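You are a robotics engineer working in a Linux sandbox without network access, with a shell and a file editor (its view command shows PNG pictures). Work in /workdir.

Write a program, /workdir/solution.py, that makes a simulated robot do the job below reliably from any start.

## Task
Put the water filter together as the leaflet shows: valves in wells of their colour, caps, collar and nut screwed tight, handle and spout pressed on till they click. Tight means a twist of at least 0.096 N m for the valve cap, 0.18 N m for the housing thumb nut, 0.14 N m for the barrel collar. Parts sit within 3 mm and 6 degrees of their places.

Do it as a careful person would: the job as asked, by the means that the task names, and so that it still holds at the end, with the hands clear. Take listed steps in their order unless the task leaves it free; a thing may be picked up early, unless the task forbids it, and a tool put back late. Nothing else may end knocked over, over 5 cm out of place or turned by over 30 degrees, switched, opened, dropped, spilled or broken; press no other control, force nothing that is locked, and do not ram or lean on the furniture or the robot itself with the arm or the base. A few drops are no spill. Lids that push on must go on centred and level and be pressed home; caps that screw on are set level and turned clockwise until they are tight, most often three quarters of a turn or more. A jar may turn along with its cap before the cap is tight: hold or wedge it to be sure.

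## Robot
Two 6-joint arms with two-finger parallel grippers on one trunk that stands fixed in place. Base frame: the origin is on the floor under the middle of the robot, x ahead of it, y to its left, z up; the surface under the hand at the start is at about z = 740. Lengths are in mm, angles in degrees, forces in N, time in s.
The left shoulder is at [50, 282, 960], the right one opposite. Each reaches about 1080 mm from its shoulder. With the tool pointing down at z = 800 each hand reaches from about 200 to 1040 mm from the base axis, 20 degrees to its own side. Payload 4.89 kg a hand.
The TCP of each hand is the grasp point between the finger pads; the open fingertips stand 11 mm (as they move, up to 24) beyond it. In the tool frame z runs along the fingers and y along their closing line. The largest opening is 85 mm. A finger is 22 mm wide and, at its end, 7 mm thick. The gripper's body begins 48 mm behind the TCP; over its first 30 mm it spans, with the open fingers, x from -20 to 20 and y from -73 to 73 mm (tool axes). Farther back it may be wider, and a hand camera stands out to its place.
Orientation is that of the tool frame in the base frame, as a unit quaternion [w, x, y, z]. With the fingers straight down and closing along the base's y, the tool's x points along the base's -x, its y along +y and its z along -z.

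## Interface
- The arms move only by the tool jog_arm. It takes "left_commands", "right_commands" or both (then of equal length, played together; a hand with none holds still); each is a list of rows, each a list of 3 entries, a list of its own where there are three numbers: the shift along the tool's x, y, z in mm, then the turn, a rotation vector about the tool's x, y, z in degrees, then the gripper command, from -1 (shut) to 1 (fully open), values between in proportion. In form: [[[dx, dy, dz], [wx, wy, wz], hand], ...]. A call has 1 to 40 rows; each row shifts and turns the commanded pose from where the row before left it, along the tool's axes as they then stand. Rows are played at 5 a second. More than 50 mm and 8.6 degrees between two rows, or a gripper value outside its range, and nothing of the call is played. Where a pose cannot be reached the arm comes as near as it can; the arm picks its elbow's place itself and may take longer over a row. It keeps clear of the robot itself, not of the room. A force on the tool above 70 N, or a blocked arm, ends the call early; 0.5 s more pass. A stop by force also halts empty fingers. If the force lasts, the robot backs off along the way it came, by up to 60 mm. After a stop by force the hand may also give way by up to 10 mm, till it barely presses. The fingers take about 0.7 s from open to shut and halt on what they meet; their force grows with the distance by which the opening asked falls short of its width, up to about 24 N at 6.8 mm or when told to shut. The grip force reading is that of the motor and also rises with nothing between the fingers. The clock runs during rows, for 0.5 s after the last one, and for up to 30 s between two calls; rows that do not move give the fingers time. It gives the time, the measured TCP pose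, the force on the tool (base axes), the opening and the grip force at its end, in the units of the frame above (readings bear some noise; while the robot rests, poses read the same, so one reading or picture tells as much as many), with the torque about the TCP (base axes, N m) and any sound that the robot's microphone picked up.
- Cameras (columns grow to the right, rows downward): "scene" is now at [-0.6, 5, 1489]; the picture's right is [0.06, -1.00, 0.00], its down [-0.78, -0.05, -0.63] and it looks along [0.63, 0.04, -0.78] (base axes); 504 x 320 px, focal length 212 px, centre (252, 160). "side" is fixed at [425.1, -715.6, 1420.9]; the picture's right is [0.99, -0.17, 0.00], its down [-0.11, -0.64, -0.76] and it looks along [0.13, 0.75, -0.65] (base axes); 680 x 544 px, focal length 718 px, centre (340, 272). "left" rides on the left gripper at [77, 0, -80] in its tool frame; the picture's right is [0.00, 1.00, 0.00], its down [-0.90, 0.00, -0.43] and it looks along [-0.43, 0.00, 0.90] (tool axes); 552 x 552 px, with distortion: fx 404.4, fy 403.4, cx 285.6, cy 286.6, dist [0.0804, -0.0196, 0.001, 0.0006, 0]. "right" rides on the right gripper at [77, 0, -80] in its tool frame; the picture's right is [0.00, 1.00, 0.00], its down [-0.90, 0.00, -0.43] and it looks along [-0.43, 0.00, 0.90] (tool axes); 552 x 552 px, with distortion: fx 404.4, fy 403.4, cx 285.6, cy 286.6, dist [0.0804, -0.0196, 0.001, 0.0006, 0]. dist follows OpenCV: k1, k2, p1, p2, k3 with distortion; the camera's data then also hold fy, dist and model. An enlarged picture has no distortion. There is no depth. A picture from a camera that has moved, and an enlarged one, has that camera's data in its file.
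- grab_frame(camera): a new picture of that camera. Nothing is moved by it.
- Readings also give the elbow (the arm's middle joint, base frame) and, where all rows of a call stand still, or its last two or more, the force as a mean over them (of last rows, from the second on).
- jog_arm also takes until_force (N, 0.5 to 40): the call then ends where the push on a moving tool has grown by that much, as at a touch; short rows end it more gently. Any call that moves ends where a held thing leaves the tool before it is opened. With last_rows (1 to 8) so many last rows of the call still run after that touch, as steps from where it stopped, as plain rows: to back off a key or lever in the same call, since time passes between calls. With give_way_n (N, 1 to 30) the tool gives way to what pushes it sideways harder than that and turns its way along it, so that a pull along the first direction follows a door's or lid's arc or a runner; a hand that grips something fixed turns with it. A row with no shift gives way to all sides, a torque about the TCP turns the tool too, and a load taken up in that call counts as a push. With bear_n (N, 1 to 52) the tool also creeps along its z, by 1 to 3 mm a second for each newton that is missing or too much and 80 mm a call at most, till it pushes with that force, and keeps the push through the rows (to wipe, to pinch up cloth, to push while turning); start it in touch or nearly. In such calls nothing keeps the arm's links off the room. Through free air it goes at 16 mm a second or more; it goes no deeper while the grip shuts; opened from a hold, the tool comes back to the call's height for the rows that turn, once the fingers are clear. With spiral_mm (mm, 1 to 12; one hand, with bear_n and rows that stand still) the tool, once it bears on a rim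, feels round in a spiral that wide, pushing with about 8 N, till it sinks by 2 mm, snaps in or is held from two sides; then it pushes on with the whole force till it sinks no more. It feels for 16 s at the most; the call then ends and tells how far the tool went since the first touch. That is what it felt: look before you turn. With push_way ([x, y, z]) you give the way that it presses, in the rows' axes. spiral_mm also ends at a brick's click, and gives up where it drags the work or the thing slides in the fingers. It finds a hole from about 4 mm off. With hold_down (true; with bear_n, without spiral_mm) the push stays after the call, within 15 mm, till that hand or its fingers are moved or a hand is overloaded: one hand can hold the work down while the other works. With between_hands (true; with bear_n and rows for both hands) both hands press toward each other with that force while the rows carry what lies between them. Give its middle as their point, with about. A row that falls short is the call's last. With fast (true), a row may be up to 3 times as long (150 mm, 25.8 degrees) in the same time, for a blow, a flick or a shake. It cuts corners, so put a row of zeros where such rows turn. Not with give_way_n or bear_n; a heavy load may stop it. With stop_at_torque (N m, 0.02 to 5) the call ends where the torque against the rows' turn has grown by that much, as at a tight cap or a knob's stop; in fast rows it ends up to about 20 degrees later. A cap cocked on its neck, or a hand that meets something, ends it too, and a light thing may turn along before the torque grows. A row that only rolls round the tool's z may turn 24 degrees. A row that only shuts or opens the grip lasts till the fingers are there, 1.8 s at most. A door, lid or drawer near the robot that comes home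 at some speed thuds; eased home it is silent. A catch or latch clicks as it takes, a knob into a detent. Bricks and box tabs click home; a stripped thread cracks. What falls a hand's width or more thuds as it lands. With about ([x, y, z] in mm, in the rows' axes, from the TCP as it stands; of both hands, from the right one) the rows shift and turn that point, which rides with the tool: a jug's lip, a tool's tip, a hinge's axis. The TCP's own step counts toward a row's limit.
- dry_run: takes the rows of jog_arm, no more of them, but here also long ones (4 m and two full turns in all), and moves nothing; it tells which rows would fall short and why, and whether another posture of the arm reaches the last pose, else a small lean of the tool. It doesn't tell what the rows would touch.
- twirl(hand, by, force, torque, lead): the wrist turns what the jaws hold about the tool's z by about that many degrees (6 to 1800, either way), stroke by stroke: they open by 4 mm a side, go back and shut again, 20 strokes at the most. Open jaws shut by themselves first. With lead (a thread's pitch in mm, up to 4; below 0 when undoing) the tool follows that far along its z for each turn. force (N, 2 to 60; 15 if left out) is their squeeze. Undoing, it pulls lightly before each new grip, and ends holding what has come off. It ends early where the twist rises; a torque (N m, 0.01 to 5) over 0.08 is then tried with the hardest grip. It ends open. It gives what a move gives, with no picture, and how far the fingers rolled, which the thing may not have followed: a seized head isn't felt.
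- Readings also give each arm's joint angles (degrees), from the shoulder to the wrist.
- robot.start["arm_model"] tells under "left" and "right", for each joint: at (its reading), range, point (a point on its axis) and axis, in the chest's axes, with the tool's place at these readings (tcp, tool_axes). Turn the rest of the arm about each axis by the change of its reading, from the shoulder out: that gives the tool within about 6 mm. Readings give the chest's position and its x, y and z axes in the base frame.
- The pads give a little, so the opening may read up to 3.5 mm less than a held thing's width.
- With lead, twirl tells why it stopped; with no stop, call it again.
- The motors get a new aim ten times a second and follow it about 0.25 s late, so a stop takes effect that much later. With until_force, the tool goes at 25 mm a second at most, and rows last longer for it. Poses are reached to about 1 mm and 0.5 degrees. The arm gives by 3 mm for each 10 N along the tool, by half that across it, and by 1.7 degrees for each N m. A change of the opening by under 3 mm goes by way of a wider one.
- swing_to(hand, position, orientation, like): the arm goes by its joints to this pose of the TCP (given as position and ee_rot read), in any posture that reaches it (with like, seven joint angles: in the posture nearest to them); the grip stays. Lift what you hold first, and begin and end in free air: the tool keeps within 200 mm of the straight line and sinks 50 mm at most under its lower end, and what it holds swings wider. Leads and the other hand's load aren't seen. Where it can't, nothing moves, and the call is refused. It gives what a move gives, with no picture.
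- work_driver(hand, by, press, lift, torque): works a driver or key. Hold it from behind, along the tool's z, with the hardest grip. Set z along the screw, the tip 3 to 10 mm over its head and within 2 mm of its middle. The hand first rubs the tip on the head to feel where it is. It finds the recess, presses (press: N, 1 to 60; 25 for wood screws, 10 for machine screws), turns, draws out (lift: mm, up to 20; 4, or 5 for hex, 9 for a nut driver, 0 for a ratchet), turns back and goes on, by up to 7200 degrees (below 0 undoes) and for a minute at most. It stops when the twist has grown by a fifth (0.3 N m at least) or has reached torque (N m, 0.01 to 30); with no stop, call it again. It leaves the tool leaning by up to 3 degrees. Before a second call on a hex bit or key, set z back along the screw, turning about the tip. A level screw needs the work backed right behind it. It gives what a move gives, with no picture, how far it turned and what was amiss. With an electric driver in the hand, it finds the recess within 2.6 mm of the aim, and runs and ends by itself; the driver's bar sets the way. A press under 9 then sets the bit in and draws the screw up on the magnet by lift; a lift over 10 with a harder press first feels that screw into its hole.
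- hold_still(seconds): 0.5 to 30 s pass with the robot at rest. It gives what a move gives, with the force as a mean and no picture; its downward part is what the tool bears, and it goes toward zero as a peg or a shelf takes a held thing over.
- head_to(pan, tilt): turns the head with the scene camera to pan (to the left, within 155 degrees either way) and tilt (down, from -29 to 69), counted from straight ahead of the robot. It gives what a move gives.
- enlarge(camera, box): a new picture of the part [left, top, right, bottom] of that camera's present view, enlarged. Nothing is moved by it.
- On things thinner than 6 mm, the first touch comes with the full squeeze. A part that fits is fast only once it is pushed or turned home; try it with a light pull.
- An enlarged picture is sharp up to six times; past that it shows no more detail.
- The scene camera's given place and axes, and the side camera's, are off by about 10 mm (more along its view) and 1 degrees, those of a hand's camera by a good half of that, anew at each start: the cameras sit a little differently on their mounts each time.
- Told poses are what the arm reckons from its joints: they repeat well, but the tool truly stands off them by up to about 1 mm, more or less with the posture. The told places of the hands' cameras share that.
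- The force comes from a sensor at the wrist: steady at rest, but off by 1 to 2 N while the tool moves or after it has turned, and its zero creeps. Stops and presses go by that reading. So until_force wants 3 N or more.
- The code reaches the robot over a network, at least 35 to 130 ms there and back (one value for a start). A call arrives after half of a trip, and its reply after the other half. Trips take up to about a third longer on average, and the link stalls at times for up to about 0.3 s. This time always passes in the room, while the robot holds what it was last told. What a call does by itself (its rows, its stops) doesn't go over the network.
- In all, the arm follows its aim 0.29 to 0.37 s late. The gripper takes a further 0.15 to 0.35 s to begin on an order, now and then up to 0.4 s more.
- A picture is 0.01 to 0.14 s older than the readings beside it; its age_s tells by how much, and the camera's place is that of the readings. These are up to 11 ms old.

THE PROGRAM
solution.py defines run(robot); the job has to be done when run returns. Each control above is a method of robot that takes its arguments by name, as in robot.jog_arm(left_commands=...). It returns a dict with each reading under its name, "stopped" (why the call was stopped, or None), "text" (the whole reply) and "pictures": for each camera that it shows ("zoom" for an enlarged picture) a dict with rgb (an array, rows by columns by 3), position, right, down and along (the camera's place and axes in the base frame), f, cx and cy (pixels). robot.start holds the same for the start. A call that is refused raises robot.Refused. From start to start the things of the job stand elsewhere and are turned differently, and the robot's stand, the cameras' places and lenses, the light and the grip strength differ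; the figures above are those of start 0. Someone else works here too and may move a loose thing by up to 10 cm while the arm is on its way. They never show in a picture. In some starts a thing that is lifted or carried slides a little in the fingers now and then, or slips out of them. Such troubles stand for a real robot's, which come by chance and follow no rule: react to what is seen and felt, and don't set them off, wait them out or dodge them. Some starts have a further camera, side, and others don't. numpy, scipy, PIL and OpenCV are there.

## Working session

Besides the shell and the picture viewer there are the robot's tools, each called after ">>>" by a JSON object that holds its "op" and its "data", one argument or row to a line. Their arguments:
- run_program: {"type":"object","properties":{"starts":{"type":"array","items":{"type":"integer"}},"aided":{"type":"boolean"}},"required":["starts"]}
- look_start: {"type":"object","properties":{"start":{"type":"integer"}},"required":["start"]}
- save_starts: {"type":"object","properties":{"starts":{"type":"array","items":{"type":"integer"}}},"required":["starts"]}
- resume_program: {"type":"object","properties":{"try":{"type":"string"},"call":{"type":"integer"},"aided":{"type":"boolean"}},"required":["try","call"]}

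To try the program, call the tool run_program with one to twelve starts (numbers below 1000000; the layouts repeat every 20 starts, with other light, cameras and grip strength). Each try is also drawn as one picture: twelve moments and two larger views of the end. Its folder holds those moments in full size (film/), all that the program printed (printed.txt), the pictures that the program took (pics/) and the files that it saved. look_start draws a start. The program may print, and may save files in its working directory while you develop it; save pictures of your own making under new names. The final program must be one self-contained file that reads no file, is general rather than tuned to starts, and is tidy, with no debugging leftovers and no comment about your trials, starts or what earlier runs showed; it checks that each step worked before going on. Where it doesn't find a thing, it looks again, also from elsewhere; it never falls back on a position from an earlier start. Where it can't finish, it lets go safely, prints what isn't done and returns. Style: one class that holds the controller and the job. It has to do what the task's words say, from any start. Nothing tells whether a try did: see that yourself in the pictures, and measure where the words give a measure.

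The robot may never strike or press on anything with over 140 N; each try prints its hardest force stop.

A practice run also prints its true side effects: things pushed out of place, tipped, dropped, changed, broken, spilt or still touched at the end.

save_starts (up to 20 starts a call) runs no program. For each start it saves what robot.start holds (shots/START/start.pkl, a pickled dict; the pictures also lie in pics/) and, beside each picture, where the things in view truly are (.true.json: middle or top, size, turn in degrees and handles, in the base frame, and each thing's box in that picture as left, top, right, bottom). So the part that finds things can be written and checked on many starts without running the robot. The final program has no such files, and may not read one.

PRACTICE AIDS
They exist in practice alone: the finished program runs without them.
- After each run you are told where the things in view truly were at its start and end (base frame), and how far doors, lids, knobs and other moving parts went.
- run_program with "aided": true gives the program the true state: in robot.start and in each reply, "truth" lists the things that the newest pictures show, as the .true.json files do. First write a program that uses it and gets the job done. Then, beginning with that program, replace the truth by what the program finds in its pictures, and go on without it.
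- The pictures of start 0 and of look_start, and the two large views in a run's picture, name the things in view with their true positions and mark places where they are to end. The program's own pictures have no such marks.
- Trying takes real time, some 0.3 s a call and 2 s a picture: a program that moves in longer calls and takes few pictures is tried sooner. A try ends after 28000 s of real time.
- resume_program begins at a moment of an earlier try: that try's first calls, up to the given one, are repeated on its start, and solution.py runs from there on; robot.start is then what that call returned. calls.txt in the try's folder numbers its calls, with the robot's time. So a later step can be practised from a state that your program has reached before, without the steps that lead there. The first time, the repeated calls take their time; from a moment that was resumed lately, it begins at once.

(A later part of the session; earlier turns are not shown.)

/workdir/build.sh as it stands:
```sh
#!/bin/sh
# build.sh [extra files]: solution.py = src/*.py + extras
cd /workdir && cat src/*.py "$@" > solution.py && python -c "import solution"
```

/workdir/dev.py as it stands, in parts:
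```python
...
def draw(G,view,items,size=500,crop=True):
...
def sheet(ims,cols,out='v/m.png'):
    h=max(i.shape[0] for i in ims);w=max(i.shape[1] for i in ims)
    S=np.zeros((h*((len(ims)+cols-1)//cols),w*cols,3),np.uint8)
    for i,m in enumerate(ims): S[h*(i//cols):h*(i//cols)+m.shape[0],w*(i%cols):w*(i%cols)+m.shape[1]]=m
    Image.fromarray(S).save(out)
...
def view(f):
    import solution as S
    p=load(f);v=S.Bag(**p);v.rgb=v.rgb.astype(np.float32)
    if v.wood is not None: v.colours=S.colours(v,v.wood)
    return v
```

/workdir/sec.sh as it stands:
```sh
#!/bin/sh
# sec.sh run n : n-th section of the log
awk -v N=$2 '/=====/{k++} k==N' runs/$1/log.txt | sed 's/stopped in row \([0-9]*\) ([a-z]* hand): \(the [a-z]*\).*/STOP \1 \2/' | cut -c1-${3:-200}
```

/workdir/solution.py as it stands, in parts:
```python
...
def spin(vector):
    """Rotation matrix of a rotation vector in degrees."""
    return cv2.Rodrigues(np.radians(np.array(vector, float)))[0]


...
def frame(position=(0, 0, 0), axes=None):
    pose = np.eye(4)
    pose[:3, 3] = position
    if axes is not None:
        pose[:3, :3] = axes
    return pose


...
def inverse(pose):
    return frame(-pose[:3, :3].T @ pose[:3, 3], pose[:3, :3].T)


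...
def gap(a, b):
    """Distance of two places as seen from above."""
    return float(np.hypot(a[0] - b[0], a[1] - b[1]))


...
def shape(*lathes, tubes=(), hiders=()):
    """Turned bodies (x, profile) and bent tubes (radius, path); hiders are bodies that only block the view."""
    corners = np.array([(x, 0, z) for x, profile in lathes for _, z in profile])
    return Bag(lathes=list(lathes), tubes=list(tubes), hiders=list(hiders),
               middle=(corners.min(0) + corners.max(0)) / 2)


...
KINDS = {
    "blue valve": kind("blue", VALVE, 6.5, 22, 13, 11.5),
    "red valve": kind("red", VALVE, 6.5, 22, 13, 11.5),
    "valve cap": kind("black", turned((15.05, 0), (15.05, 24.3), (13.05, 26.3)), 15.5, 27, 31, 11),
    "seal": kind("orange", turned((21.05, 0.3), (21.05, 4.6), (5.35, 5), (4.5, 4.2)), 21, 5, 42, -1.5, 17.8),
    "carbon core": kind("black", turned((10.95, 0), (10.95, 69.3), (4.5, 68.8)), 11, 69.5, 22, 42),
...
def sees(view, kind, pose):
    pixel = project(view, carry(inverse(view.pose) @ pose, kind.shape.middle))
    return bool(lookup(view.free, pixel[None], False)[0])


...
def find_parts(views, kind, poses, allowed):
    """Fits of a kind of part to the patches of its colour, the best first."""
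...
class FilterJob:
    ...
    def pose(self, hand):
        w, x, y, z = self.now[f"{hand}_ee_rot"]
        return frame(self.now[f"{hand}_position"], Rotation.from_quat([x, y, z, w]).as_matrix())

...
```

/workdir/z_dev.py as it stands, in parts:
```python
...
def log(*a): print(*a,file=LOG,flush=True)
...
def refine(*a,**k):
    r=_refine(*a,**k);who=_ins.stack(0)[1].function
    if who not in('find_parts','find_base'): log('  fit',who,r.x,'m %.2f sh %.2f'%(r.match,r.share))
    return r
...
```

View /workdir/v/m.png

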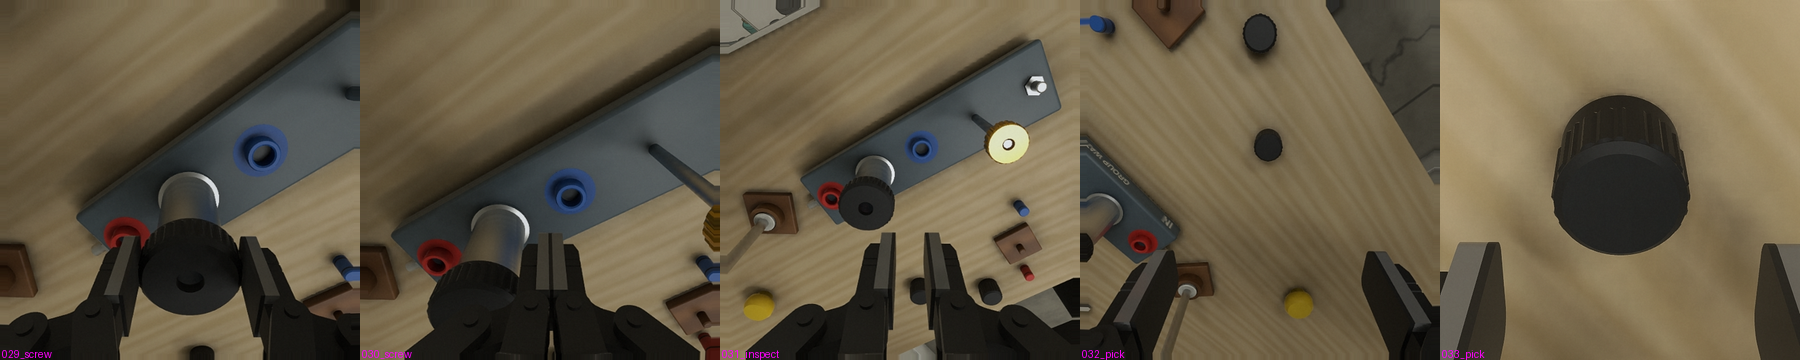

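```bash
cd /workdir
cat > q.py <<'E'
from dev import *
from solution import *
import collections
acc=collections.defaultdict(list)
for f in sorted(glob.glob(f'runs/0*/*_offer.pkl')):
    v=view(f);v.pose=inverse(v.tool)@v.pose;K=KINDS[v.held['name']];P=v.held['pose']
    r=refine([v],K.shape,P,(1,1,1,0,0,3*len(K.shape.tubes)));r2=refine([v],K.shape,r.pose,(1,1,1,0,3,3*len(K.shape.tubes)),1)
    acc[v.held['name']].append([*r.x[:3],r.pose[1,3],r.match,r2.x[4],*(r2.pose-r.pose)[[0,2],3],r2.match])
for k,x in acc.items(): x=np.array(x);print(f'{k:18}',len(x),x.mean(0),x.std(0))
V=[view(f) for f in sorted(glob.glob('runs/008_start2/*_sweep.pkl'))[-8:]]
K=KINDS['spout']
R=[spin((0,0,y))@spin((0,95,0))@spin((0,0,r)) for y in range(0,360,12) for r in(76,-76)]
F=find_parts(V,K,[frame((0,0,752),a) for a in R],lambda p:gap(p,(472,-201))<60)
f=F[0];W=[v for v in V if sees(v,K,f.pose)];r=refine(W,K.shape,f.pose,(3,3,3,9,9,9));print([round(x.match,2) for x in F],r.match,r.pose)
sheet([draw(globals(),v,[(K.shape,inverse(v.pose)@r.pose)],300) for v in W],4)
E
python q.py
```

```text
  fit <module> [-0.85 -1.02  0.83 -0.   -0.   -0.  ] m 0.68 sh 0.53
  fit <module> [ 0.03 -0.   -0.05 -0.   -0.09 -0.  ] m 0.73 sh 0.53
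  fit <module> [-0.15 -0.38  0.27  0.    0.   -0.  ] m 0.82 sh 0.62
  fit <module> [-0.13  0.    0.18  0.    0.25 -0.  ] m 0.79 sh 0.62
  fit <module> [-0.45 -0.65  0.34  0.   -0.   -0.  ] m 0.78 sh 0.60
  fit <module> [ 0.    0.   -0.    0.   -0.03  0.  ] m 0.79 sh 0.60
  fit <module> [-0.27 -0.29  0.14 -0.   -0.   -0.  ] m 0.83 sh 0.63
  fit <module> [-0.    0.   -0.01 -0.   -0.1  -0.  ] m 0.83 sh 0.63
  fit <module> [-0.41  0.42  0.32 -0.   -0.    0.  ] m 0.50 sh 0.82
  fit <module> [-0.22 -0.03  0.32 -0.   -0.67  0.  ] m 0.47 sh 0.82
  fit <module> [-0.22 -0.69  0.73  0.   -0.   -0.  ] m 0.82 sh 0.46
  fit <module> [ 0.35  0.01 -0.44  0.   -0.32  0.  ] m 0.88 sh 0.46
  fit <module> [-0.57 -0.46  0.46 -0.   -0.    0.  ] m 0.59 sh 0.65
  fit <module> [ 0.25  0.03 -0.26  0.   -0.38 -0.  ] m 0.67 sh 0.65
  fit <module> [-0.34 -0.03  0.56 -0.   -0.   -0.  ] m 0.69 sh 0.82
  fit <module> [-0.05 -0.    0.08 -0.   -0.11 -0.  ] m 0.69 sh 0.82
  fit <module> [-0.01 -0.02  0.57 -0.    0.    0.  ] m 0.66 sh 0.66
  fit <module> [-0.1  -0.02  0.28 -0.    0.11  0.  ] m 0.65 sh 0.66
  fit <module> [-0.2   0.25  0.05 -0.    0.    0.  ] m 0.61 sh 0.67
  fit <module> [ 0.24  0.02 -0.26 -0.    0.3   0.  ] m 0.63 sh 0.66
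  fit <module> [-0.88 -0.47  0.12  0.    0.   -0.  ] m 0.83 sh 0.64
  fit <module> [-0.61 -0.04  0.24  0.    0.69 -0.  ] m 0.87 sh 0.64
  fit <module> [-0.39  0.36  0.74 -0.    0.    0.  ] m 0.64 sh 0.81
  fit <module> [-0.22 -0.02  0.22 -0.   -0.2   0.  ] m 0.69 sh 0.81
  fit <module> [-0.44 -0.4   0.55  0.    0.   -0.  ] m 0.60 sh 0.71
  fit <module> [ 0.06  0.01 -0.06  0.    0.14 -0.  ] m 0.59 sh 0.71
  fit <module> [-1.4  -1.11  2.47 -0.   -0.    0.2 ] m 0.54 sh 0.41
  fit <module> [-0.11  0.03 -0.35  0.   -1.12  0.02] m 0.65 sh 0.40
  fit <module> [-0.79  0.09  1.06  0.   -0.    0.  ] m 0.62 sh 0.57
  fit <module> [-0.04  0.    0.05  0.    0.    0.  ] m 0.62 sh 0.57
  fit <module> [-0.83 -0.83  1.14  0.   -0.   -0.  ] m 0.56 sh 0.65
  fit <module> [-0.01  0.01 -0.01  0.   -0.27 -0.  ] m 0.56 sh 0.66
  fit <module> [-0.27 -0.37  0.39  0.   -0.   -0.  ] m 0.77 sh 0.57
  fit <module> [ 0.02 -0.   -0.02 -0.   -0.17 -0.  ] m 0.78 sh 0.58
  fit <module> [-0.61  0.39  0.34 -0.   -0.   -0.  ] m 0.74 sh 0.56
  fit <module> [ 0.01 -0.   -0.01 -0.   -0.19  0.  ] m 0.78 sh 0.57
  fit <module> [-0.58 -0.11  0.8   0.   -0.   -0.  ] m 0.82 sh 0.85
  fit <module> [-0.06 -0.    0.1   0.   -0.17 -0.  ] m 0.84 sh 0.84
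  fit <module> [-0.37 -0.64 -0.7   0.    0.    0.  ] m 0.87 sh 0.43
  fit <module> [-0.02  0.    0.02  0.    0.02  0.  ] m 0.88 sh 0.43
  fit <module> [-0.38 -0.29  0.77 -0.   -0.   -0.  ] m 0.68 sh 0.55
  fit <module> [ 0.24 -0.04 -0.29 -0.   -0.32 -0.  ] m 0.71 sh 0.55
  fit <module> [-0.5   0.11  0.3  -0.    0.    0.  ] m 0.69 sh 0.85
  fit <module> [ 0.02 -0.   -0.03 -0.    0.09  0.  ] m 0.69 sh 0.85
  fit <module> [ 0.26 -0.01  0.14 -0.    0.    0.  ] m 0.63 sh 0.66
  fit <module> [-0.27  0.04  0.74 -0.    0.28  0.  ] m 0.61 sh 0.66
  fit <module> [-0.21  0.21  0.31  0.    0.   -0.  ] m 0.63 sh 0.69
  fit <module> [ 0.09  0.   -0.1   0.    0.13 -0.  ] m 0.62 sh 0.69
  fit <module> [-0.49 -0.    0.4  -0.    0.    0.  ] m 0.54 sh 0.65
  fit <module> [-1.03 -0.01  0.26 -0.    1.06  0.  ] m 0.61 sh 0.65
  fit <module> [-0.62 -0.44  0.63 -0.   -0.    0.  ] m 0.62 sh 0.81
  fit <module> [-0.24  0.01  0.25 -0.   -0.23  0.  ] m 0.62 sh 0.81
  fit <module> [-0.61 -0.28  0.64 -0.    0.    0.  ] m 0.57 sh 0.60
  fit <module> [ 0.01 -0.    0.   -0.    0.05  0.  ] m 0.57 sh 0.60
  fit <module> [-0.17 -0.56  0.38  0.   -0.   -0.  ] m 0.68 sh 0.40
  fit <module> [ 0.21  0.01 -0.36 -0.   -0.18 -0.  ] m 0.66 sh 0.40
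  fit <module> [-0.28 -0.55  0.39  0.   -0.   -0.  ] m 0.84 sh 0.52
  fit <module> [-0.01 -0.    0.01  0.   -0.06 -0.  ] m 0.84 sh 0.52
  fit <module> [-0.24  0.52  0.45 -0.   -0.   -0.  ] m 0.80 sh 0.55
  fit <module> [ 0.02  0.   -0.05 -0.   -0.14  0.  ] m 0.82 sh 0.55
  fit <module> [-0.27 -0.04  0.26  0.   -0.    0.  ] m 0.77 sh 0.56
  fit <module> [ 0.08  0.   -0.16  0.   -0.17  0.  ] m 0.80 sh 0.56
  fit <module> [-0.56  0.32  0.63 -0.    0.   -0.  ] m 0.69 sh 0.78
  fit <module> [-0.   -0.    0.01 -0.    0.05 -0.  ] m 0.69 sh 0.78
  fit <module> [-0.5  -0.32  0.44  0.   -0.    0.  ] m 0.87 sh 0.78
  fit <module> [-0.08 -0.    0.12  0.   -0.15  0.  ] m 0.87 sh 0.78
  fit <module> [-0.26 -0.46  0.41  0.   -0.    0.  ] m 0.82 sh 0.44
  fit <module> [-0.03 -0.    0.05  0.    0.01  0.  ] m 0.82 sh 0.44
  fit <module> [-0.27 -0.06  0.45 -0.    0.    0.  ] m 0.62 sh 0.73
  fit <module> [ 0.05 -0.   -0.06 -0.    0.08  0.  ] m 0.62 sh 0.73
  fit <module> [-0.24 -0.08 -0.03  0.    0.   -0.  ] m 0.52 sh 0.70
  fit <module> [ 0.1  -0.   -0.09  0.    0.28 -0.  ] m 0.52 sh 0.70
  fit <module> [-0.03  0.27  0.13 -0.    0.    0.  ] m 0.61 sh 0.66
  fit <module> [ 0.26  0.01 -0.29 -0.    0.39  0.  ] m 0.62 sh 0.66
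  fit <module> [-0.47  0.03  0.34 -0.    0.    0.  ] m 0.64 sh 0.74
  fit <module> [ 0.27 -0.   -0.28 -0.    0.31  0.  ] m 0.64 sh 0.74
  fit <module> [-0.38 -0.45  0.1   0.    0.    0.  ] m 0.51 sh 0.70
  fit <module> [ 0.29  0.02 -0.3   0.    0.38 -0.  ] m 0.53 sh 0.69
  fit <module> [-0.49 -0.06  0.28 -0.   -0.   -0.  ] m 0.68 sh 0.80
  fit <module> [-0.34  0.    0.34  0.   -0.35  0.  ] m 0.76 sh 0.80
  fit <module> [-0.13  0.33 -0.11 -0.   -0.   -0.  ] m 0.74 sh 0.60
  fit <module> [ 0.01  0.   -0.01 -0.   -0.22 -0.  ] m 0.74 sh 0.60
  fit <module> [-0.12 -0.24  0.07  0.    0.    0.  ] m 0.61 sh 0.76
  fit <module> [ 0.08 -0.   -0.08  0.    0.12  0.  ] m 0.60 sh 0.76
  fit <module> [-0.29 -0.09  0.49 -0.   -0.   -0.  ] m 0.67 sh 0.79
  fit <module> [-0.5  -0.03  0.48 -0.   -0.47 -0.  ] m 0.75 sh 0.80
blue valve         3 [-0.6  -0.5   0.75 -0.17  0.66 -0.09  0.05 -0.12  0.67] [0.31 0.45 0.28 0.09 0.03 0.07 0.09 0.17 0.04]
red valve          3 [-0.42 -0.59  0.6  -0.03  0.74 -0.03 -0.06  0.06  0.73] [0.3  0.19 0.39 0.14 0.13 0.22 0.03 0.09 0.12]
valve cap          7 [-0.32 -0.01  0.26 -0.11  0.77 -0.15 -0.01 -0.04  0.79] [0.15 0.41 0.18 0.15 0.03 0.06 0.03 0.05 0.03]
seal               6 [-0.48  0.06  0.51 -0.17  0.71 -0.16 -0.07  0.1   0.71] [0.08 0.25 0.18 0.07 0.12 0.25 0.09 0.11 0.13]
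carbon core        3 [-0.28 -0.6   0.15 -0.21  0.84 -0.1   0.04 -0.12  0.86] [0.06 0.1  0.61 0.22 0.02 0.16 0.08 0.23 0.03]
ceramic element    2 [-0.47 -0.37  0.61 -0.03  0.64 -0.35  0.03 -0.28  0.69] [0.09 0.09 0.16 0.04 0.04 0.03 0.01 0.02 0.02]
filter housing     2 [ 0.13 -0.02  0.36 -0.18  0.64  0.2  -0.04  0.51  0.63] [0.14 0.01 0.22 0.2  0.01 0.08 0.02 0.23 0.02]
housing thumb nut  8 [-0.24 -0.01  0.18 -0.06  0.59  0.25  0.21 -0.18  0.6 ] [0.13 0.24 0.16 0.16 0.05 0.11 0.11 0.1  0.04]
piston             2 [-0.68 -0.24  0.26  0.3   0.69  0.87  0.04  0.24  0.74] [0.2  0.23 0.14 0.08 0.15 0.18 0.03 0.   0.13]
barrel collar      4 [-0.45 -0.06  0.54 -0.07  0.65 -0.31 -0.37  0.32  0.7 ] [0.12 0.28 0.18 0.2  0.02 0.11 0.13 0.1  0.06]
pump handle        2 [-0.52 -0.34  0.59 -0.17  0.59  0.09  0.06 -0.03  0.58] [0.09 0.06 0.04 0.18 0.01 0.04 0.04 0.03 0.01]
spout              1 [-1.4  -1.11  2.47 -0.22  0.54 -1.12 -0.33 -0.35  0.65] [0. 0. 0. 0. 0. 0. 0. 0. 0.]
  fit <module> [-0.07  0.16  1.02 -1.74 -0.5  -1.27] m 0.53 sh 0.94
[0.51, 0.49, 0.46, 0.45, 0.44, 0.35, 0.35, 0.31, 0.3, 0.29, 0.25, 0.23, 0.22, 0.22, 0.21, 0.19, 0.18, 0.15] 0.5276705276705277 [[  -0.72   -0.13    0.69  460.94]
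 [   0.64    0.26    0.72 -233.34]
 [  -0.27    0.96   -0.1   753.2 ]
 [   0.      0.      0.      1.  ]]
```

View /workdir/v/m.png

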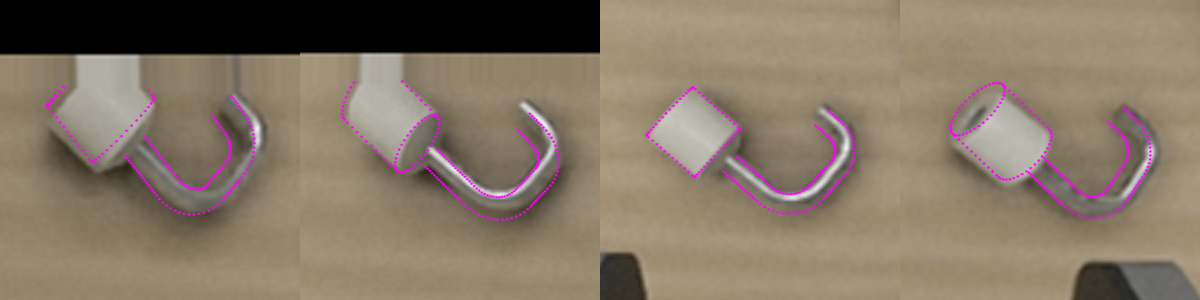

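```bash
cd /workdir && ls && wc -l src/*.py && cat src/a_geom.py src/b_parts.py
```

```text
ba.py
build.sh
col.py
det.py
dev.py
gm.py
lib0.py
main.py
mech.py
mechlib.py
mont.py
pics
q.py
runs
sec.sh
shapefit.py
shots
solution.py
src
start0
v
x5.npy
x5b.npy
z_dev.py
z_exp.py
   69 src/a_geom.py
  110 src/b_parts.py
  202 src/c_edges.py
   75 src/c_hand.py
  121 src/d_find.py
  398 src/e_job.py
  975 total
from types import SimpleNamespace as Bag

import cv2
import numpy as np
from scipy.spatial.transform import Rotation

# ---------------------------------------------------------------- geometry


def spin(vector):
    """Rotation matrix of a rotation vector in degrees."""
    return cv2.Rodrigues(np.radians(np.array(vector, float)))[0]


def turn_of(axes):
    """Rotation vector in degrees of a rotation matrix."""
    return np.degrees(Rotation.from_matrix(axes).as_rotvec())


def heading(axes):
    return float(np.degrees(np.arctan2(axes[1, 0], axes[0, 0])))


def frame(position=(0, 0, 0), axes=None):
    pose = np.eye(4)
    pose[:3, 3] = position
    if axes is not None:
        pose[:3, :3] = axes
    return pose


def upright(x, y, z, yaw=0.0):
    return frame((x, y, z), spin((0, 0, yaw)))


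def at_height(pose, z):
    return frame((*pose[:2, 3], z), pose[:3, :3])


def inverse(pose):
    return frame(-pose[:3, :3].T @ pose[:3, 3], pose[:3, :3].T)


def carry(pose, points):
    return np.asarray(points, float) @ pose[:3, :3].T + pose[:3, 3]


def unit(vectors):
    return vectors / (np.linalg.norm(vectors, axis=-1, keepdims=True) + 1e-12)


def wrap(angle):
    return (angle + 180.0) % 360.0 - 180.0


def gap(a, b):
    """Distance of two places as seen from above."""
    return float(np.hypot(a[0] - b[0], a[1] - b[1]))


def lattice(*spans):
    """All points that take each coordinate from its span."""
    return np.stack(np.meshgrid(*spans, indexing="ij"), -1).reshape(-1, len(spans)).astype(float)


def spread(reach, spacing):
    return np.arange(-(reach // spacing), reach // spacing + 1) * spacing


# ---------------------------------------------------------------- the things of the job
# Lengths in mm. A turned body is a profile of (radius, height) pairs; the filter base's frame has
# its origin on the table under the blue well and its x toward the outlet.

TABLE = 740.0
DECK = 25.6


def shape(*lathes, tubes=(), hiders=()):
    """Turned bodies (x, profile) and bent tubes (radius, path); hiders are bodies that only block the view."""
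    corners = np.array([(x, 0, z) for x, profile in lathes for _, z in profile])
    return Bag(lathes=list(lathes), tubes=list(tubes), hiders=list(hiders),
               middle=(corners.min(0) + corners.max(0)) / 2)


def turned(*profile, tubes=()):
    """A body closed at both ends."""
    return shape((0, [(0, profile[0][1]), *profile, (0, profile[-1][1])]), tubes=tubes)


def bend(x, z, radius, first, last):
    return [(x + radius * np.cos(a), 0, z + radius * np.sin(a)) for a in np.radians(np.linspace(first, last, 16))]


SPOUT_TUBE = np.array([(0, 0, z) for z in range(28, 45)] + bend(13, 45.3, 13, 180, 90)
                      + [(x, 0, 58.3) for x in range(14, 23)] + bend(23.7, 48.3, 10, 90, 0)
                      + [(33.7, 0, z) for z in range(47, 40, -1)], float)
WELL = [(18.6, DECK), (10.45, DECK), (10.45, DECK + 9.4), (6.9, DECK + 9.3), (6.9, DECK)]
BARREL = [(22.15, DECK + 3.9), (19, DECK + 3.9), (19, DECK + 74), (18.1, DECK + 75), (14.85, DECK + 75),
          (13.2, DECK + 73.4), (0, DECK + 73.4)]
ROD = [(3.95, DECK), (3.95, DECK + 96), (2.9, DECK + 97.3), (0, DECK + 97.3)]
NIPPLE = [(5, DECK + 4), (5, DECK + 16.8), (4.2, DECK + 17.8), (0, DECK + 17.8)]
SITES = {"red well": (-120.1, WELL), "barrel": (-60.05, BARREL), "blue well": (0, WELL), "rod": (64.05, ROD),
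         "nipple": (127.15, NIPPLE)}


def kind(colour, body, radius, height, width, hold, foot=0.0):
    """Width is what the fingers span, hold the fingertips' height on the part, foot its stand's height."""
    return Bag(colour=colour, shape=body, radius=radius, height=height, width=width, hold=hold, foot=foot)


VALVE = turned((6.45, 0.8), (6.45, 21.1), (5.5, 22))
KINDS = {
    "blue valve": kind("blue", VALVE, 6.5, 22, 13, 11.5),
    "red valve": kind("red", VALVE, 6.5, 22, 13, 11.5),
    "valve cap": kind("black", turned((15.05, 0), (15.05, 24.3), (13.05, 26.3)), 15.5, 27, 31, 11),
    "seal": kind("orange", turned((21.05, 0.3), (21.05, 4.6), (5.35, 5), (4.5, 4.2)), 21, 5, 42, -1.5, 17.8),
    "carbon core": kind("black", turned((10.95, 0), (10.95, 69.3), (4.5, 68.8)), 11, 69.5, 22, 42),
    "ceramic element": kind("pale", turned((21, 0), (21, 69.6), (12.95, 70), (11.65, 69)), 21, 70, 42, 42),
    "filter housing": kind("teal", turned((26.7, 0), (26.7, 4.7), (25.95, 5.2), (25.95, 80.2), (22.95, 83.7),
                                          (4.3, 83.7)), 26.7, 84, 52, 54),
    "housing thumb nut": kind("yellow", turned((14.5, 4.3), (14.5, 13.9), (14.03, 14.9), (4.3, 14.9)),
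                              15, 15, 30, 3.5),
    "piston": kind("pale", turned((13, 1), (13, 15.3), (6, 15.7), (6, 110.8), (4.45, 112.2)), 13, 112, 12, 84, 10),
    "barrel collar": kind("black", turned((23.8, 0), (24.05, 15), (22, 17), (6.6, 17)), 24.5, 17, 49, 3),
    "pump handle": kind("yellow", turned((11, 0), (11, 12), (20, 13), (21, 15.8), (21, 25), (17, 31.1)),
                        21, 33, 42, 11),
    "spout": kind("pale", turned((11.5, 0), (11.5, 22.3), tubes=[(3.5, SPOUT_TUBE)]), 11.5, 62, 23, 6),
}


def step(name, site, seat, gates, thread=None, snaps=False, free_at=None):
    """A step of the leaflet, with heights of the part's bottom over the deck.

    The part meets a mouth at each gate, the first being the top of its site, and ends at its seat.
    With free_at the hand can bring it no lower, and it slides the rest of the way.
    """
    return Bag(name=name, kind=KINDS[name], site=site, seat=seat, gates=gates, thread=thread, snaps=snaps,
               free_at=free_at)


CAP_THREAD = Bag(start=6.9, pitch=3.0, turns=2, tight=0.096)
NUT_THREAD = Bag(start=93.2, pitch=1.5, turns=6, tight=0.18)
COLLAR_THREAD = Bag(start=74.5, pitch=3.0, turns=3, tight=0.14)
STEPS = [
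    step("blue valve", "blue well", 0.4, [9.4]),
    step("red valve", "red well", 0.4, [9.4]),
    step("valve cap", "blue well", 0.4, [22.4, 9.4], CAP_THREAD),
    step("valve cap", "red well", 0.4, [22.4, 9.4], CAP_THREAD),
    step("seal", "rod", 0.4, [97.3], free_at=34),
    step("carbon core", "rod", 5.4, [97.3]),
    step("ceramic element", "rod", 5.4, [97.3, 74.7]),
    step("seal", "rod", 75.4, [97.3], free_at=78),
    step("filter housing", "rod", 0.4, [97.3, 80, 17]),
    step("housing thumb nut", "rod", 84.4, [97.3], NUT_THREAD),
    step("piston", "barrel", 0.4, [75]),
    step("barrel collar", "barrel", 65.4, [112.6, 99, 75], COLLAR_THREAD),
    step("pump handle", "barrel", 98.6, [112.6], snaps=True),
    step("spout", "nipple", 4.0, [17.8], snaps=True),
]


def assembly(done, only=None):
    """The shape of the base with the parts of the done steps on it; only a site's or a step's edges count."""
    bodies = [(site, None, lathe) for site, lathe in SITES.items()]
    for one in done:
        profile = [(r, z + DECK + one.seat) for r, z in one.kind.shape.lathes[0][1]]
        bodies.append((one.site, one, (SITES[one.site][0], profile)))
    counts = [only is None or only is one or only == site for site, one, _ in bodies]
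    return shape(*[body[2] for body, count in zip(bodies, counts) if count],
                 hiders=[body[2] for body, count in zip(bodies, counts) if not count])


def bulk(part, count=2, margin=0.0):
    """Points that fill the box around a kind of part."""
    reach = max([part.radius] + [radius + path[:, 0].max() for radius, path in part.shape.tubes])
    spans = (-part.radius, reach), (-part.radius, part.radius), (0, part.height)
    return lattice(*(np.linspace(low - margin, high + margin, count) for low, high in spans))
```

```bash
cd /workdir && cat src/c_edges.py src/c_hand.py
```

```text
# ---------------------------------------------------------------- fitting shapes to pictures


def make_view(picture):
    """A picture freed of distortion, with the place that its camera is told to have."""
    rgb = np.asarray(picture["rgb"], np.float32)
    free = np.ones(rgb.shape[:2], np.uint8)
    f, cx, cy = picture["f"], picture["cx"] - 0.5, picture["cy"] - 0.5
    if picture.get("dist") is not None:
        lens = np.array([[f, 0, cx], [0, picture.get("fy", f), cy], [0, 0, 1]])
        ideal = np.array([[f, 0, cx], [0, f, cy], [0, 0, 1]])
        maps = cv2.initUndistortRectifyMap(lens, np.array(picture["dist"], float), None, ideal,
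                                           rgb.shape[1::-1], cv2.CV_32FC1)
        rgb = cv2.remap(rgb, *maps, cv2.INTER_CUBIC, borderMode=cv2.BORDER_REPLICATE).clip(0, 255)
        free = cv2.remap(free, *maps, cv2.INTER_NEAREST)
    axes = Rotation.from_matrix(np.c_[picture["right"], picture["down"], picture["along"]]).as_matrix()
    told = frame(picture["position"], axes)
    return Bag(rgb=rgb, f=f, centre=np.array([cx, cy]), told=told, pose=told, free=free)


def project(view, points):
    """Pixels of points given in the camera's frame."""
    return view.centre + view.f * points[..., :2] / np.maximum(points[..., 2:], 1.0)


def scale(view, place):
    """Pixels to a millimetre at a place."""
    return view.f / np.linalg.norm(place - view.pose[:3, 3])


def lookup(image, pixels, smooth=True):
    """Values of an image at pixels of any array shape; zero outside of it."""
    flat = pixels.reshape(-1, 2).astype(np.float32)
    grid = np.resize(flat, (len(flat) // 1024 + 1, 1024, 2))
    found = cv2.remap(image, grid, None, cv2.INTER_LINEAR if smooth else cv2.INTER_NEAREST)
    return found.reshape((-1,) + image.shape[2:])[:len(flat)].reshape(pixels.shape[:-1] + image.shape[2:])


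def unhidden(shape, points, eye):
    """Which points are not behind a turned body of the shape, seen from the eye."""
    cones = [(x, *a, *b) for x, profile in shape.lathes + shape.hiders for a, b in zip(profile, profile[1:])]
    x, r0, z0, r1, z1 = np.array(cones, float).T
    z1 = np.where(z1 == z0, z0 + 1e-3, z1)
    ray = unit(eye - points)
    px, py, pz = points[:, :1] - x, points[:, 1:2], points[:, 2:]
    dx, dy, dz = ray[:, :1], ray[:, 1:2], ray[:, 2:]
    slope = (r1 - r0) / (z1 - z0)
    radius = r0 + slope * (pz - z0)
    a = dx ** 2 + dy ** 2 - (slope * dz) ** 2 + 1e-12
    b = px * dx + py * dy - radius * slope * dz
    square = b ** 2 - a * (px ** 2 + py ** 2 - radius ** 2)
    hit = np.zeros(square.shape, bool)
    for sign in (-1, 1):
        way = (-b + sign * np.sqrt(np.maximum(square, 0))) / a
        share = (pz + way * dz - z0) / (z1 - z0)
        hit |= (square > 0) & (way > 0.3) & (share >= 0) & (share <= 1)
    return ~hit.any(1)


def outline(shape, eye, spacing):
    """Points and directions of the edges that a shape shows to an eye, in the shape's frame."""
    points, ways = [], []
    for x, profile in shape.lathes:
        for r, z in set(profile):
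            if r > 0:
                angle = np.linspace(0, 2 * np.pi, max(12, int(6.3 * r / spacing)), endpoint=False)
                points.append(np.c_[x + r * np.cos(angle), r * np.sin(angle), z + 0 * angle])
                ways.append(np.c_[-np.sin(angle), np.cos(angle), 0 * angle])
        far, bearing = np.hypot(eye[0] - x, eye[1]), np.arctan2(eye[1], eye[0] - x)
        for (r0, z0), (r1, z1) in zip(profile, profile[1:]):
            level = r0 + (r1 - r0) * (eye[2] - z0) / max(z1 - z0, 1e-6)
            if z1 - z0 > 2 and abs(level) < far:
                for angle in bearing + np.arccos(level / far) * np.array([-1, 1]):
                    low, high = (np.array([x + r * np.cos(angle), r * np.sin(angle), z])
                                 for r, z in ((r0, z0), (r1, z1)))
                    count = max(1, int((z1 - z0) * far / np.hypot(far, eye[2] - z0) / spacing))
                    points.append(low + np.outer((np.arange(count) + 0.5) / count, high - low))
                    ways.append(np.tile(unit(high - low), (count, 1)))
    for radius, path in shape.tubes:
        middle, way = (path[1:] + path[:-1]) / 2, unit(np.diff(path, axis=0))
        side = radius * unit(np.cross(way, eye - middle))
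        points += [middle + side, middle - side]
        ways += [way, way]
    points, ways = np.vstack(points), np.vstack(ways)
    seen = unhidden(shape, points, eye)
    return points[seen], ways[seen]


def edges_in(view, shape, pose):
    """Visible edge points of a shape at a pose in the camera's frame, their pixels and normals."""
    eye = inverse(pose)[:3, 3]
    points, ways = outline(shape, eye, max(0.7, 1.5 * np.linalg.norm(eye) / view.f))
    pixels = project(view, carry(pose, points))
    along = unit(project(view, carry(pose, points + 0.1 * ways)) - pixels)
    inside = ((pixels > 5) & (pixels < np.array(view.free.shape[::-1]) - 6)).all(1)
    keep = inside & (lookup(view.free, pixels, False) > 0)
    return Bag(points=points[keep], pixels=pixels[keep], normals=along[keep][:, ::-1] * [1, -1],
               share=keep.mean() if len(keep) else 0.0)


def contrast(before, after):
    """Strength of the step between two colours, weighted up in the dark."""
    return np.linalg.norm(after - before, axis=-1) / np.sqrt((after + before).mean(-1) / 2 + 12)


def crossings(view, edges, reach):
    """Offsets along each normal of the four strongest steps in colour (far off where there is none)."""
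    offsets = np.arange(-reach - 1.5, reach + 1.6, 0.5)
    line = edges.pixels[:, None] + offsets[:, None] * edges.normals[:, None]
    beside = edges.normals[:, None, ::-1] * [1, -1]
    colour = sum(lookup(view.rgb, line + k * beside) for k in (-1.2, 0, 1.2)) / 3
    power = contrast(colour[:, :-4], colour[:, 4:])
    left, middle, right = power[:, :-2], power[:, 1:-1], power[:, 2:]
    around = cv2.dilate(middle, np.ones((1, 11), np.uint8))
    peak = (middle >= left) & (middle > right) & (middle > 1.0) & (middle > 0.3 * around)
    place = offsets[3:-3] + 0.25 * (left - right) / np.minimum(left - 2 * middle + right, -1e-6)
    best = np.argsort(-middle * peak, axis=1)[:, :4]
    return (np.take_along_axis(np.where(peak, place, 99.0), best, 1),
            np.take_along_axis(np.minimum(middle / 3.0, 1.0), best, 1))


def fit(sights, start, leeway, reaches=(4, 2.5), mean=None):
    """Parameters that lay the shapes' edges on the pictures' edges.

    Each sight is (view, shape, function from the parameters to the shape's pose in the camera's
    frame). Leeway is how far each parameter may be expected to lie from its mean.
    """
    x, leeway = np.array(start, float), np.array(leeway, float)
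    mean = x.copy() if mean is None else np.array(mean, float)
    result = Bag(x=x, match=0.0, share=0.0, spread=leeway)
    for reach in reaches:
        slopes, places, powers, shares = [], [], [], []
        for view, shape, pose_of in sights:
            edges = edges_in(view, shape, pose_of(x))
            shares.append(edges.share)
            if len(edges.points) < 8:
                continue
            moved = [project(view, carry(pose_of(x + 0.01 * e), edges.points)) for e in np.eye(len(x))]
            slopes.append(np.stack([((m - edges.pixels) * edges.normals).sum(1) / 0.01 for m in moved], 1))
            place, power = crossings(view, edges, reach)
            places.append(place)
            powers.append(power)
        if not slopes:
            return result
        slope, place, power = np.vstack(slopes), np.vstack(places), np.vstack(powers)
        change, rows = np.zeros(len(x)), np.arange(len(slope))
        for width in np.geomspace(reach / 2, 0.5, 8):
            miss = place - (slope @ change)[:, None]
            weights = power / (1 + (miss / width) ** 2) ** 2
            pick = weights.argmax(1)
            weight = 2.0 * weights[rows, pick]
            normal = slope.T @ (slope * weight[:, None]) + np.diag(leeway ** -2)
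            change = np.linalg.solve(normal, slope.T @ (weight * place[rows, pick]) + (mean - x) / leeway ** 2)
        x = x + change
        result = Bag(x=x, match=float((np.abs(miss).min(1) < 0.9).mean()), share=float(np.mean(shares)),
                     spread=np.sqrt(np.diag(np.linalg.inv(normal))))
    return result


def refine(views, shape, pose, leeway, reach=3.0):
    """The pose near a given one that fits the views best.

    Leeway gives the shifts and the turns about the base axes that may be expected, reach how far
    (mm) the edges may lie off.
    """
    pivot = carry(pose, shape.middle)

    def moved(x):
        return frame(pivot + x[:3], spin(x[3:])) @ frame(-pivot) @ pose

    widest = max(4.0, reach * max(scale(view, pivot) for view in views))
    result = fit([(view, shape, lambda x, eye=inverse(view.pose): eye @ moved(x)) for view in views], np.zeros(6),
                 np.maximum(leeway, 1e-3), np.geomspace(widest, 2.5, 2 + int(np.log2(widest / 3))))
    result.pose = moved(result.x)
    return result


def slide(view, shape, pose, shifts, blur=1.3):
    """Score and pose of that shift of a shape which the picture's edges bear out best."""
    eye = inverse(view.pose)
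    edges = edges_in(view, shape, eye @ frame(shifts.mean(0)) @ pose)
    if len(edges.points) < 12:
        return 0.0, pose
    some = slice(None, None, len(edges.points) // 150 + 1)
    pixels = project(view, carry(eye @ pose, edges.points[some]) + (shifts @ eye[:3, :3].T)[:, None])
    side = max(1.3, blur * scale(view, pose[:3, 3])) * edges.normals[some]
    power = contrast(lookup(view.rgb, pixels - side), lookup(view.rgb, pixels + side))
    scores = (power ** 2 / (power ** 2 + 5.0)).mean(1)
    return float(scores.max()), frame(shifts[scores.argmax()]) @ pose


def silhouette(view, shape, pose):
    """Mask of the pixels that the turned bodies of a shape cover."""
    mask, angle = np.zeros_like(view.free), np.linspace(0, 2 * np.pi, 32)
    for x, profile in shape.lathes:
        rings = [np.c_[x + r * np.cos(angle), r * np.sin(angle), z + 0 * angle] for r, z in profile]
        pixels = project(view, carry(inverse(view.pose) @ pose, rings)).clip(-9999, 9999).astype(np.int32)
        for pair in zip(pixels, pixels[1:]):
            cv2.fillConvexPoly(mask, cv2.convexHull(np.vstack(pair)), 1)
    return mask


# ---------------------------------------------------------------- the hands

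ARMS = {"left": (60.0, 420.0), "right": (60.0, -420.0)}
WRIST = 242.0
DOWN = np.diag([-1.0, 1.0, -1.0])


def tool(position, yaw, pitch=0.0):
    """A pose with the fingers down; at no yaw the hand's camera is on the robot's side."""
    return frame(position, spin((0, 0, yaw)) @ spin((0, pitch, 0)) @ DOWN)


def tips(width):
    """How far the fingertips stand beyond the TCP at an opening."""
    return np.sqrt(57.15 ** 2 - (width / 2 - 5.5) ** 2) - 32.95


def finger(width):
    """Level slices (x from, x to, y from, y to, z) of the finger on the tool's +y side."""
    pad, tip = width / 2, tips(width)
    return [(-11, 11, pad, pad + 8, tip), (-11, 11, pad, pad + 14, tip - 18), (-14, 14, pad, pad + 23, tip - 33),
            (-19, 19, max(pad - 8, 0), pad + 32, tip - 44), (-20, 20, 0, max(pad + 33, 56), tip - 62)]


def hand_points(width):
    """Points on the undersides of the gripper and of its camera, in the tool frame."""
    slices = finger(width) + [(-20, 20, 0, 73, -55), (-38, 38, 0, 45, -78), (60, 105, 0, 25, -73),
                              (-55, 60, 0, 30, -85), (-60, 60, 0, 60, -180)]
    half = np.vstack([lattice(np.linspace(x0, x1, int((x1 - x0) / 6) + 2),
                              np.linspace(y0, y1, int((y1 - y0) / 6) + 2), [z]) for x0, x1, y0, y1, z in slices])
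    return np.vstack([half, half * (1, -1, 1)])


def hide_fingers(view, mount, width):
    corners = [lattice((x0 - 1.5, x1 + 1.5), (y0 - 0.5, y1 + 1.5), [z + 1.5]) for x0, x1, y0, y1, z in finger(width)]
    for side in (1, -1):
        for pair in zip(corners, corners[1:]):
            pixels = project(view, carry(inverse(mount), np.vstack(pair) * (1, side, 1)))
            cv2.fillConvexPoly(view.free, cv2.convexHull(pixels.astype(np.int32)), 0)


def easy_yaw(hand, place):
    """The yaw at which the wrist's last joint is in the middle of its range."""
    x, y = ARMS[hand]
    lean = np.arcsin(min(1.0, 134 / gap(place, ARMS[hand])))
    return np.degrees(np.arctan2(place[1] - y, place[0] - x) + np.sign(y) * lean)


def bearing_of(hand, pose):
    """A tool pose as position, lean and yaw, the yaw counted within the range of the wrist."""
    along = pose[:3, 2]
    lean = unit(np.cross((0, 0, -1), along)) * np.degrees(np.arccos(np.clip(-along[2], -1, 1)))
    easy = easy_yaw(hand, pose[:3, 3] - WRIST * along)
    return np.r_[pose[:3, 3], lean, easy + wrap(heading(spin(-lean) @ pose[:3, :3] @ DOWN) - easy)]


def wrist_turn(hand, pose):
    return bearing_of(hand, pose)[6] - easy_yaw(hand, pose[:3, 3] - WRIST * pose[:3, 2])


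def between(hand, poses, stride, turn=18.0):
    """Poses along a chain of poses, at most a stride (mm) and a turn (degrees) apart, eased at both ends."""
    marks = np.array([bearing_of(hand, pose) for pose in poses])
    change = np.diff(marks, axis=0)
    lengths = np.maximum(np.linalg.norm(change[:, :3], axis=1) / stride, np.linalg.norm(change[:, 3:], axis=1) / turn)
    along = np.r_[0, np.cumsum(lengths + 1e-6)]
    shares = np.cumsum([0, 0.5] + [1] * int(along[-1]) + [0.5])
    stops = np.array([np.interp(shares / shares[-1] * along[-1], along, column) for column in marks.T]).T
    return [frame(stop[:3], spin(stop[3:6]) @ spin((0, 0, stop[6])) @ DOWN) for stop in stops]


def other(hand):
    return "left" if hand == "right" else "right"
```

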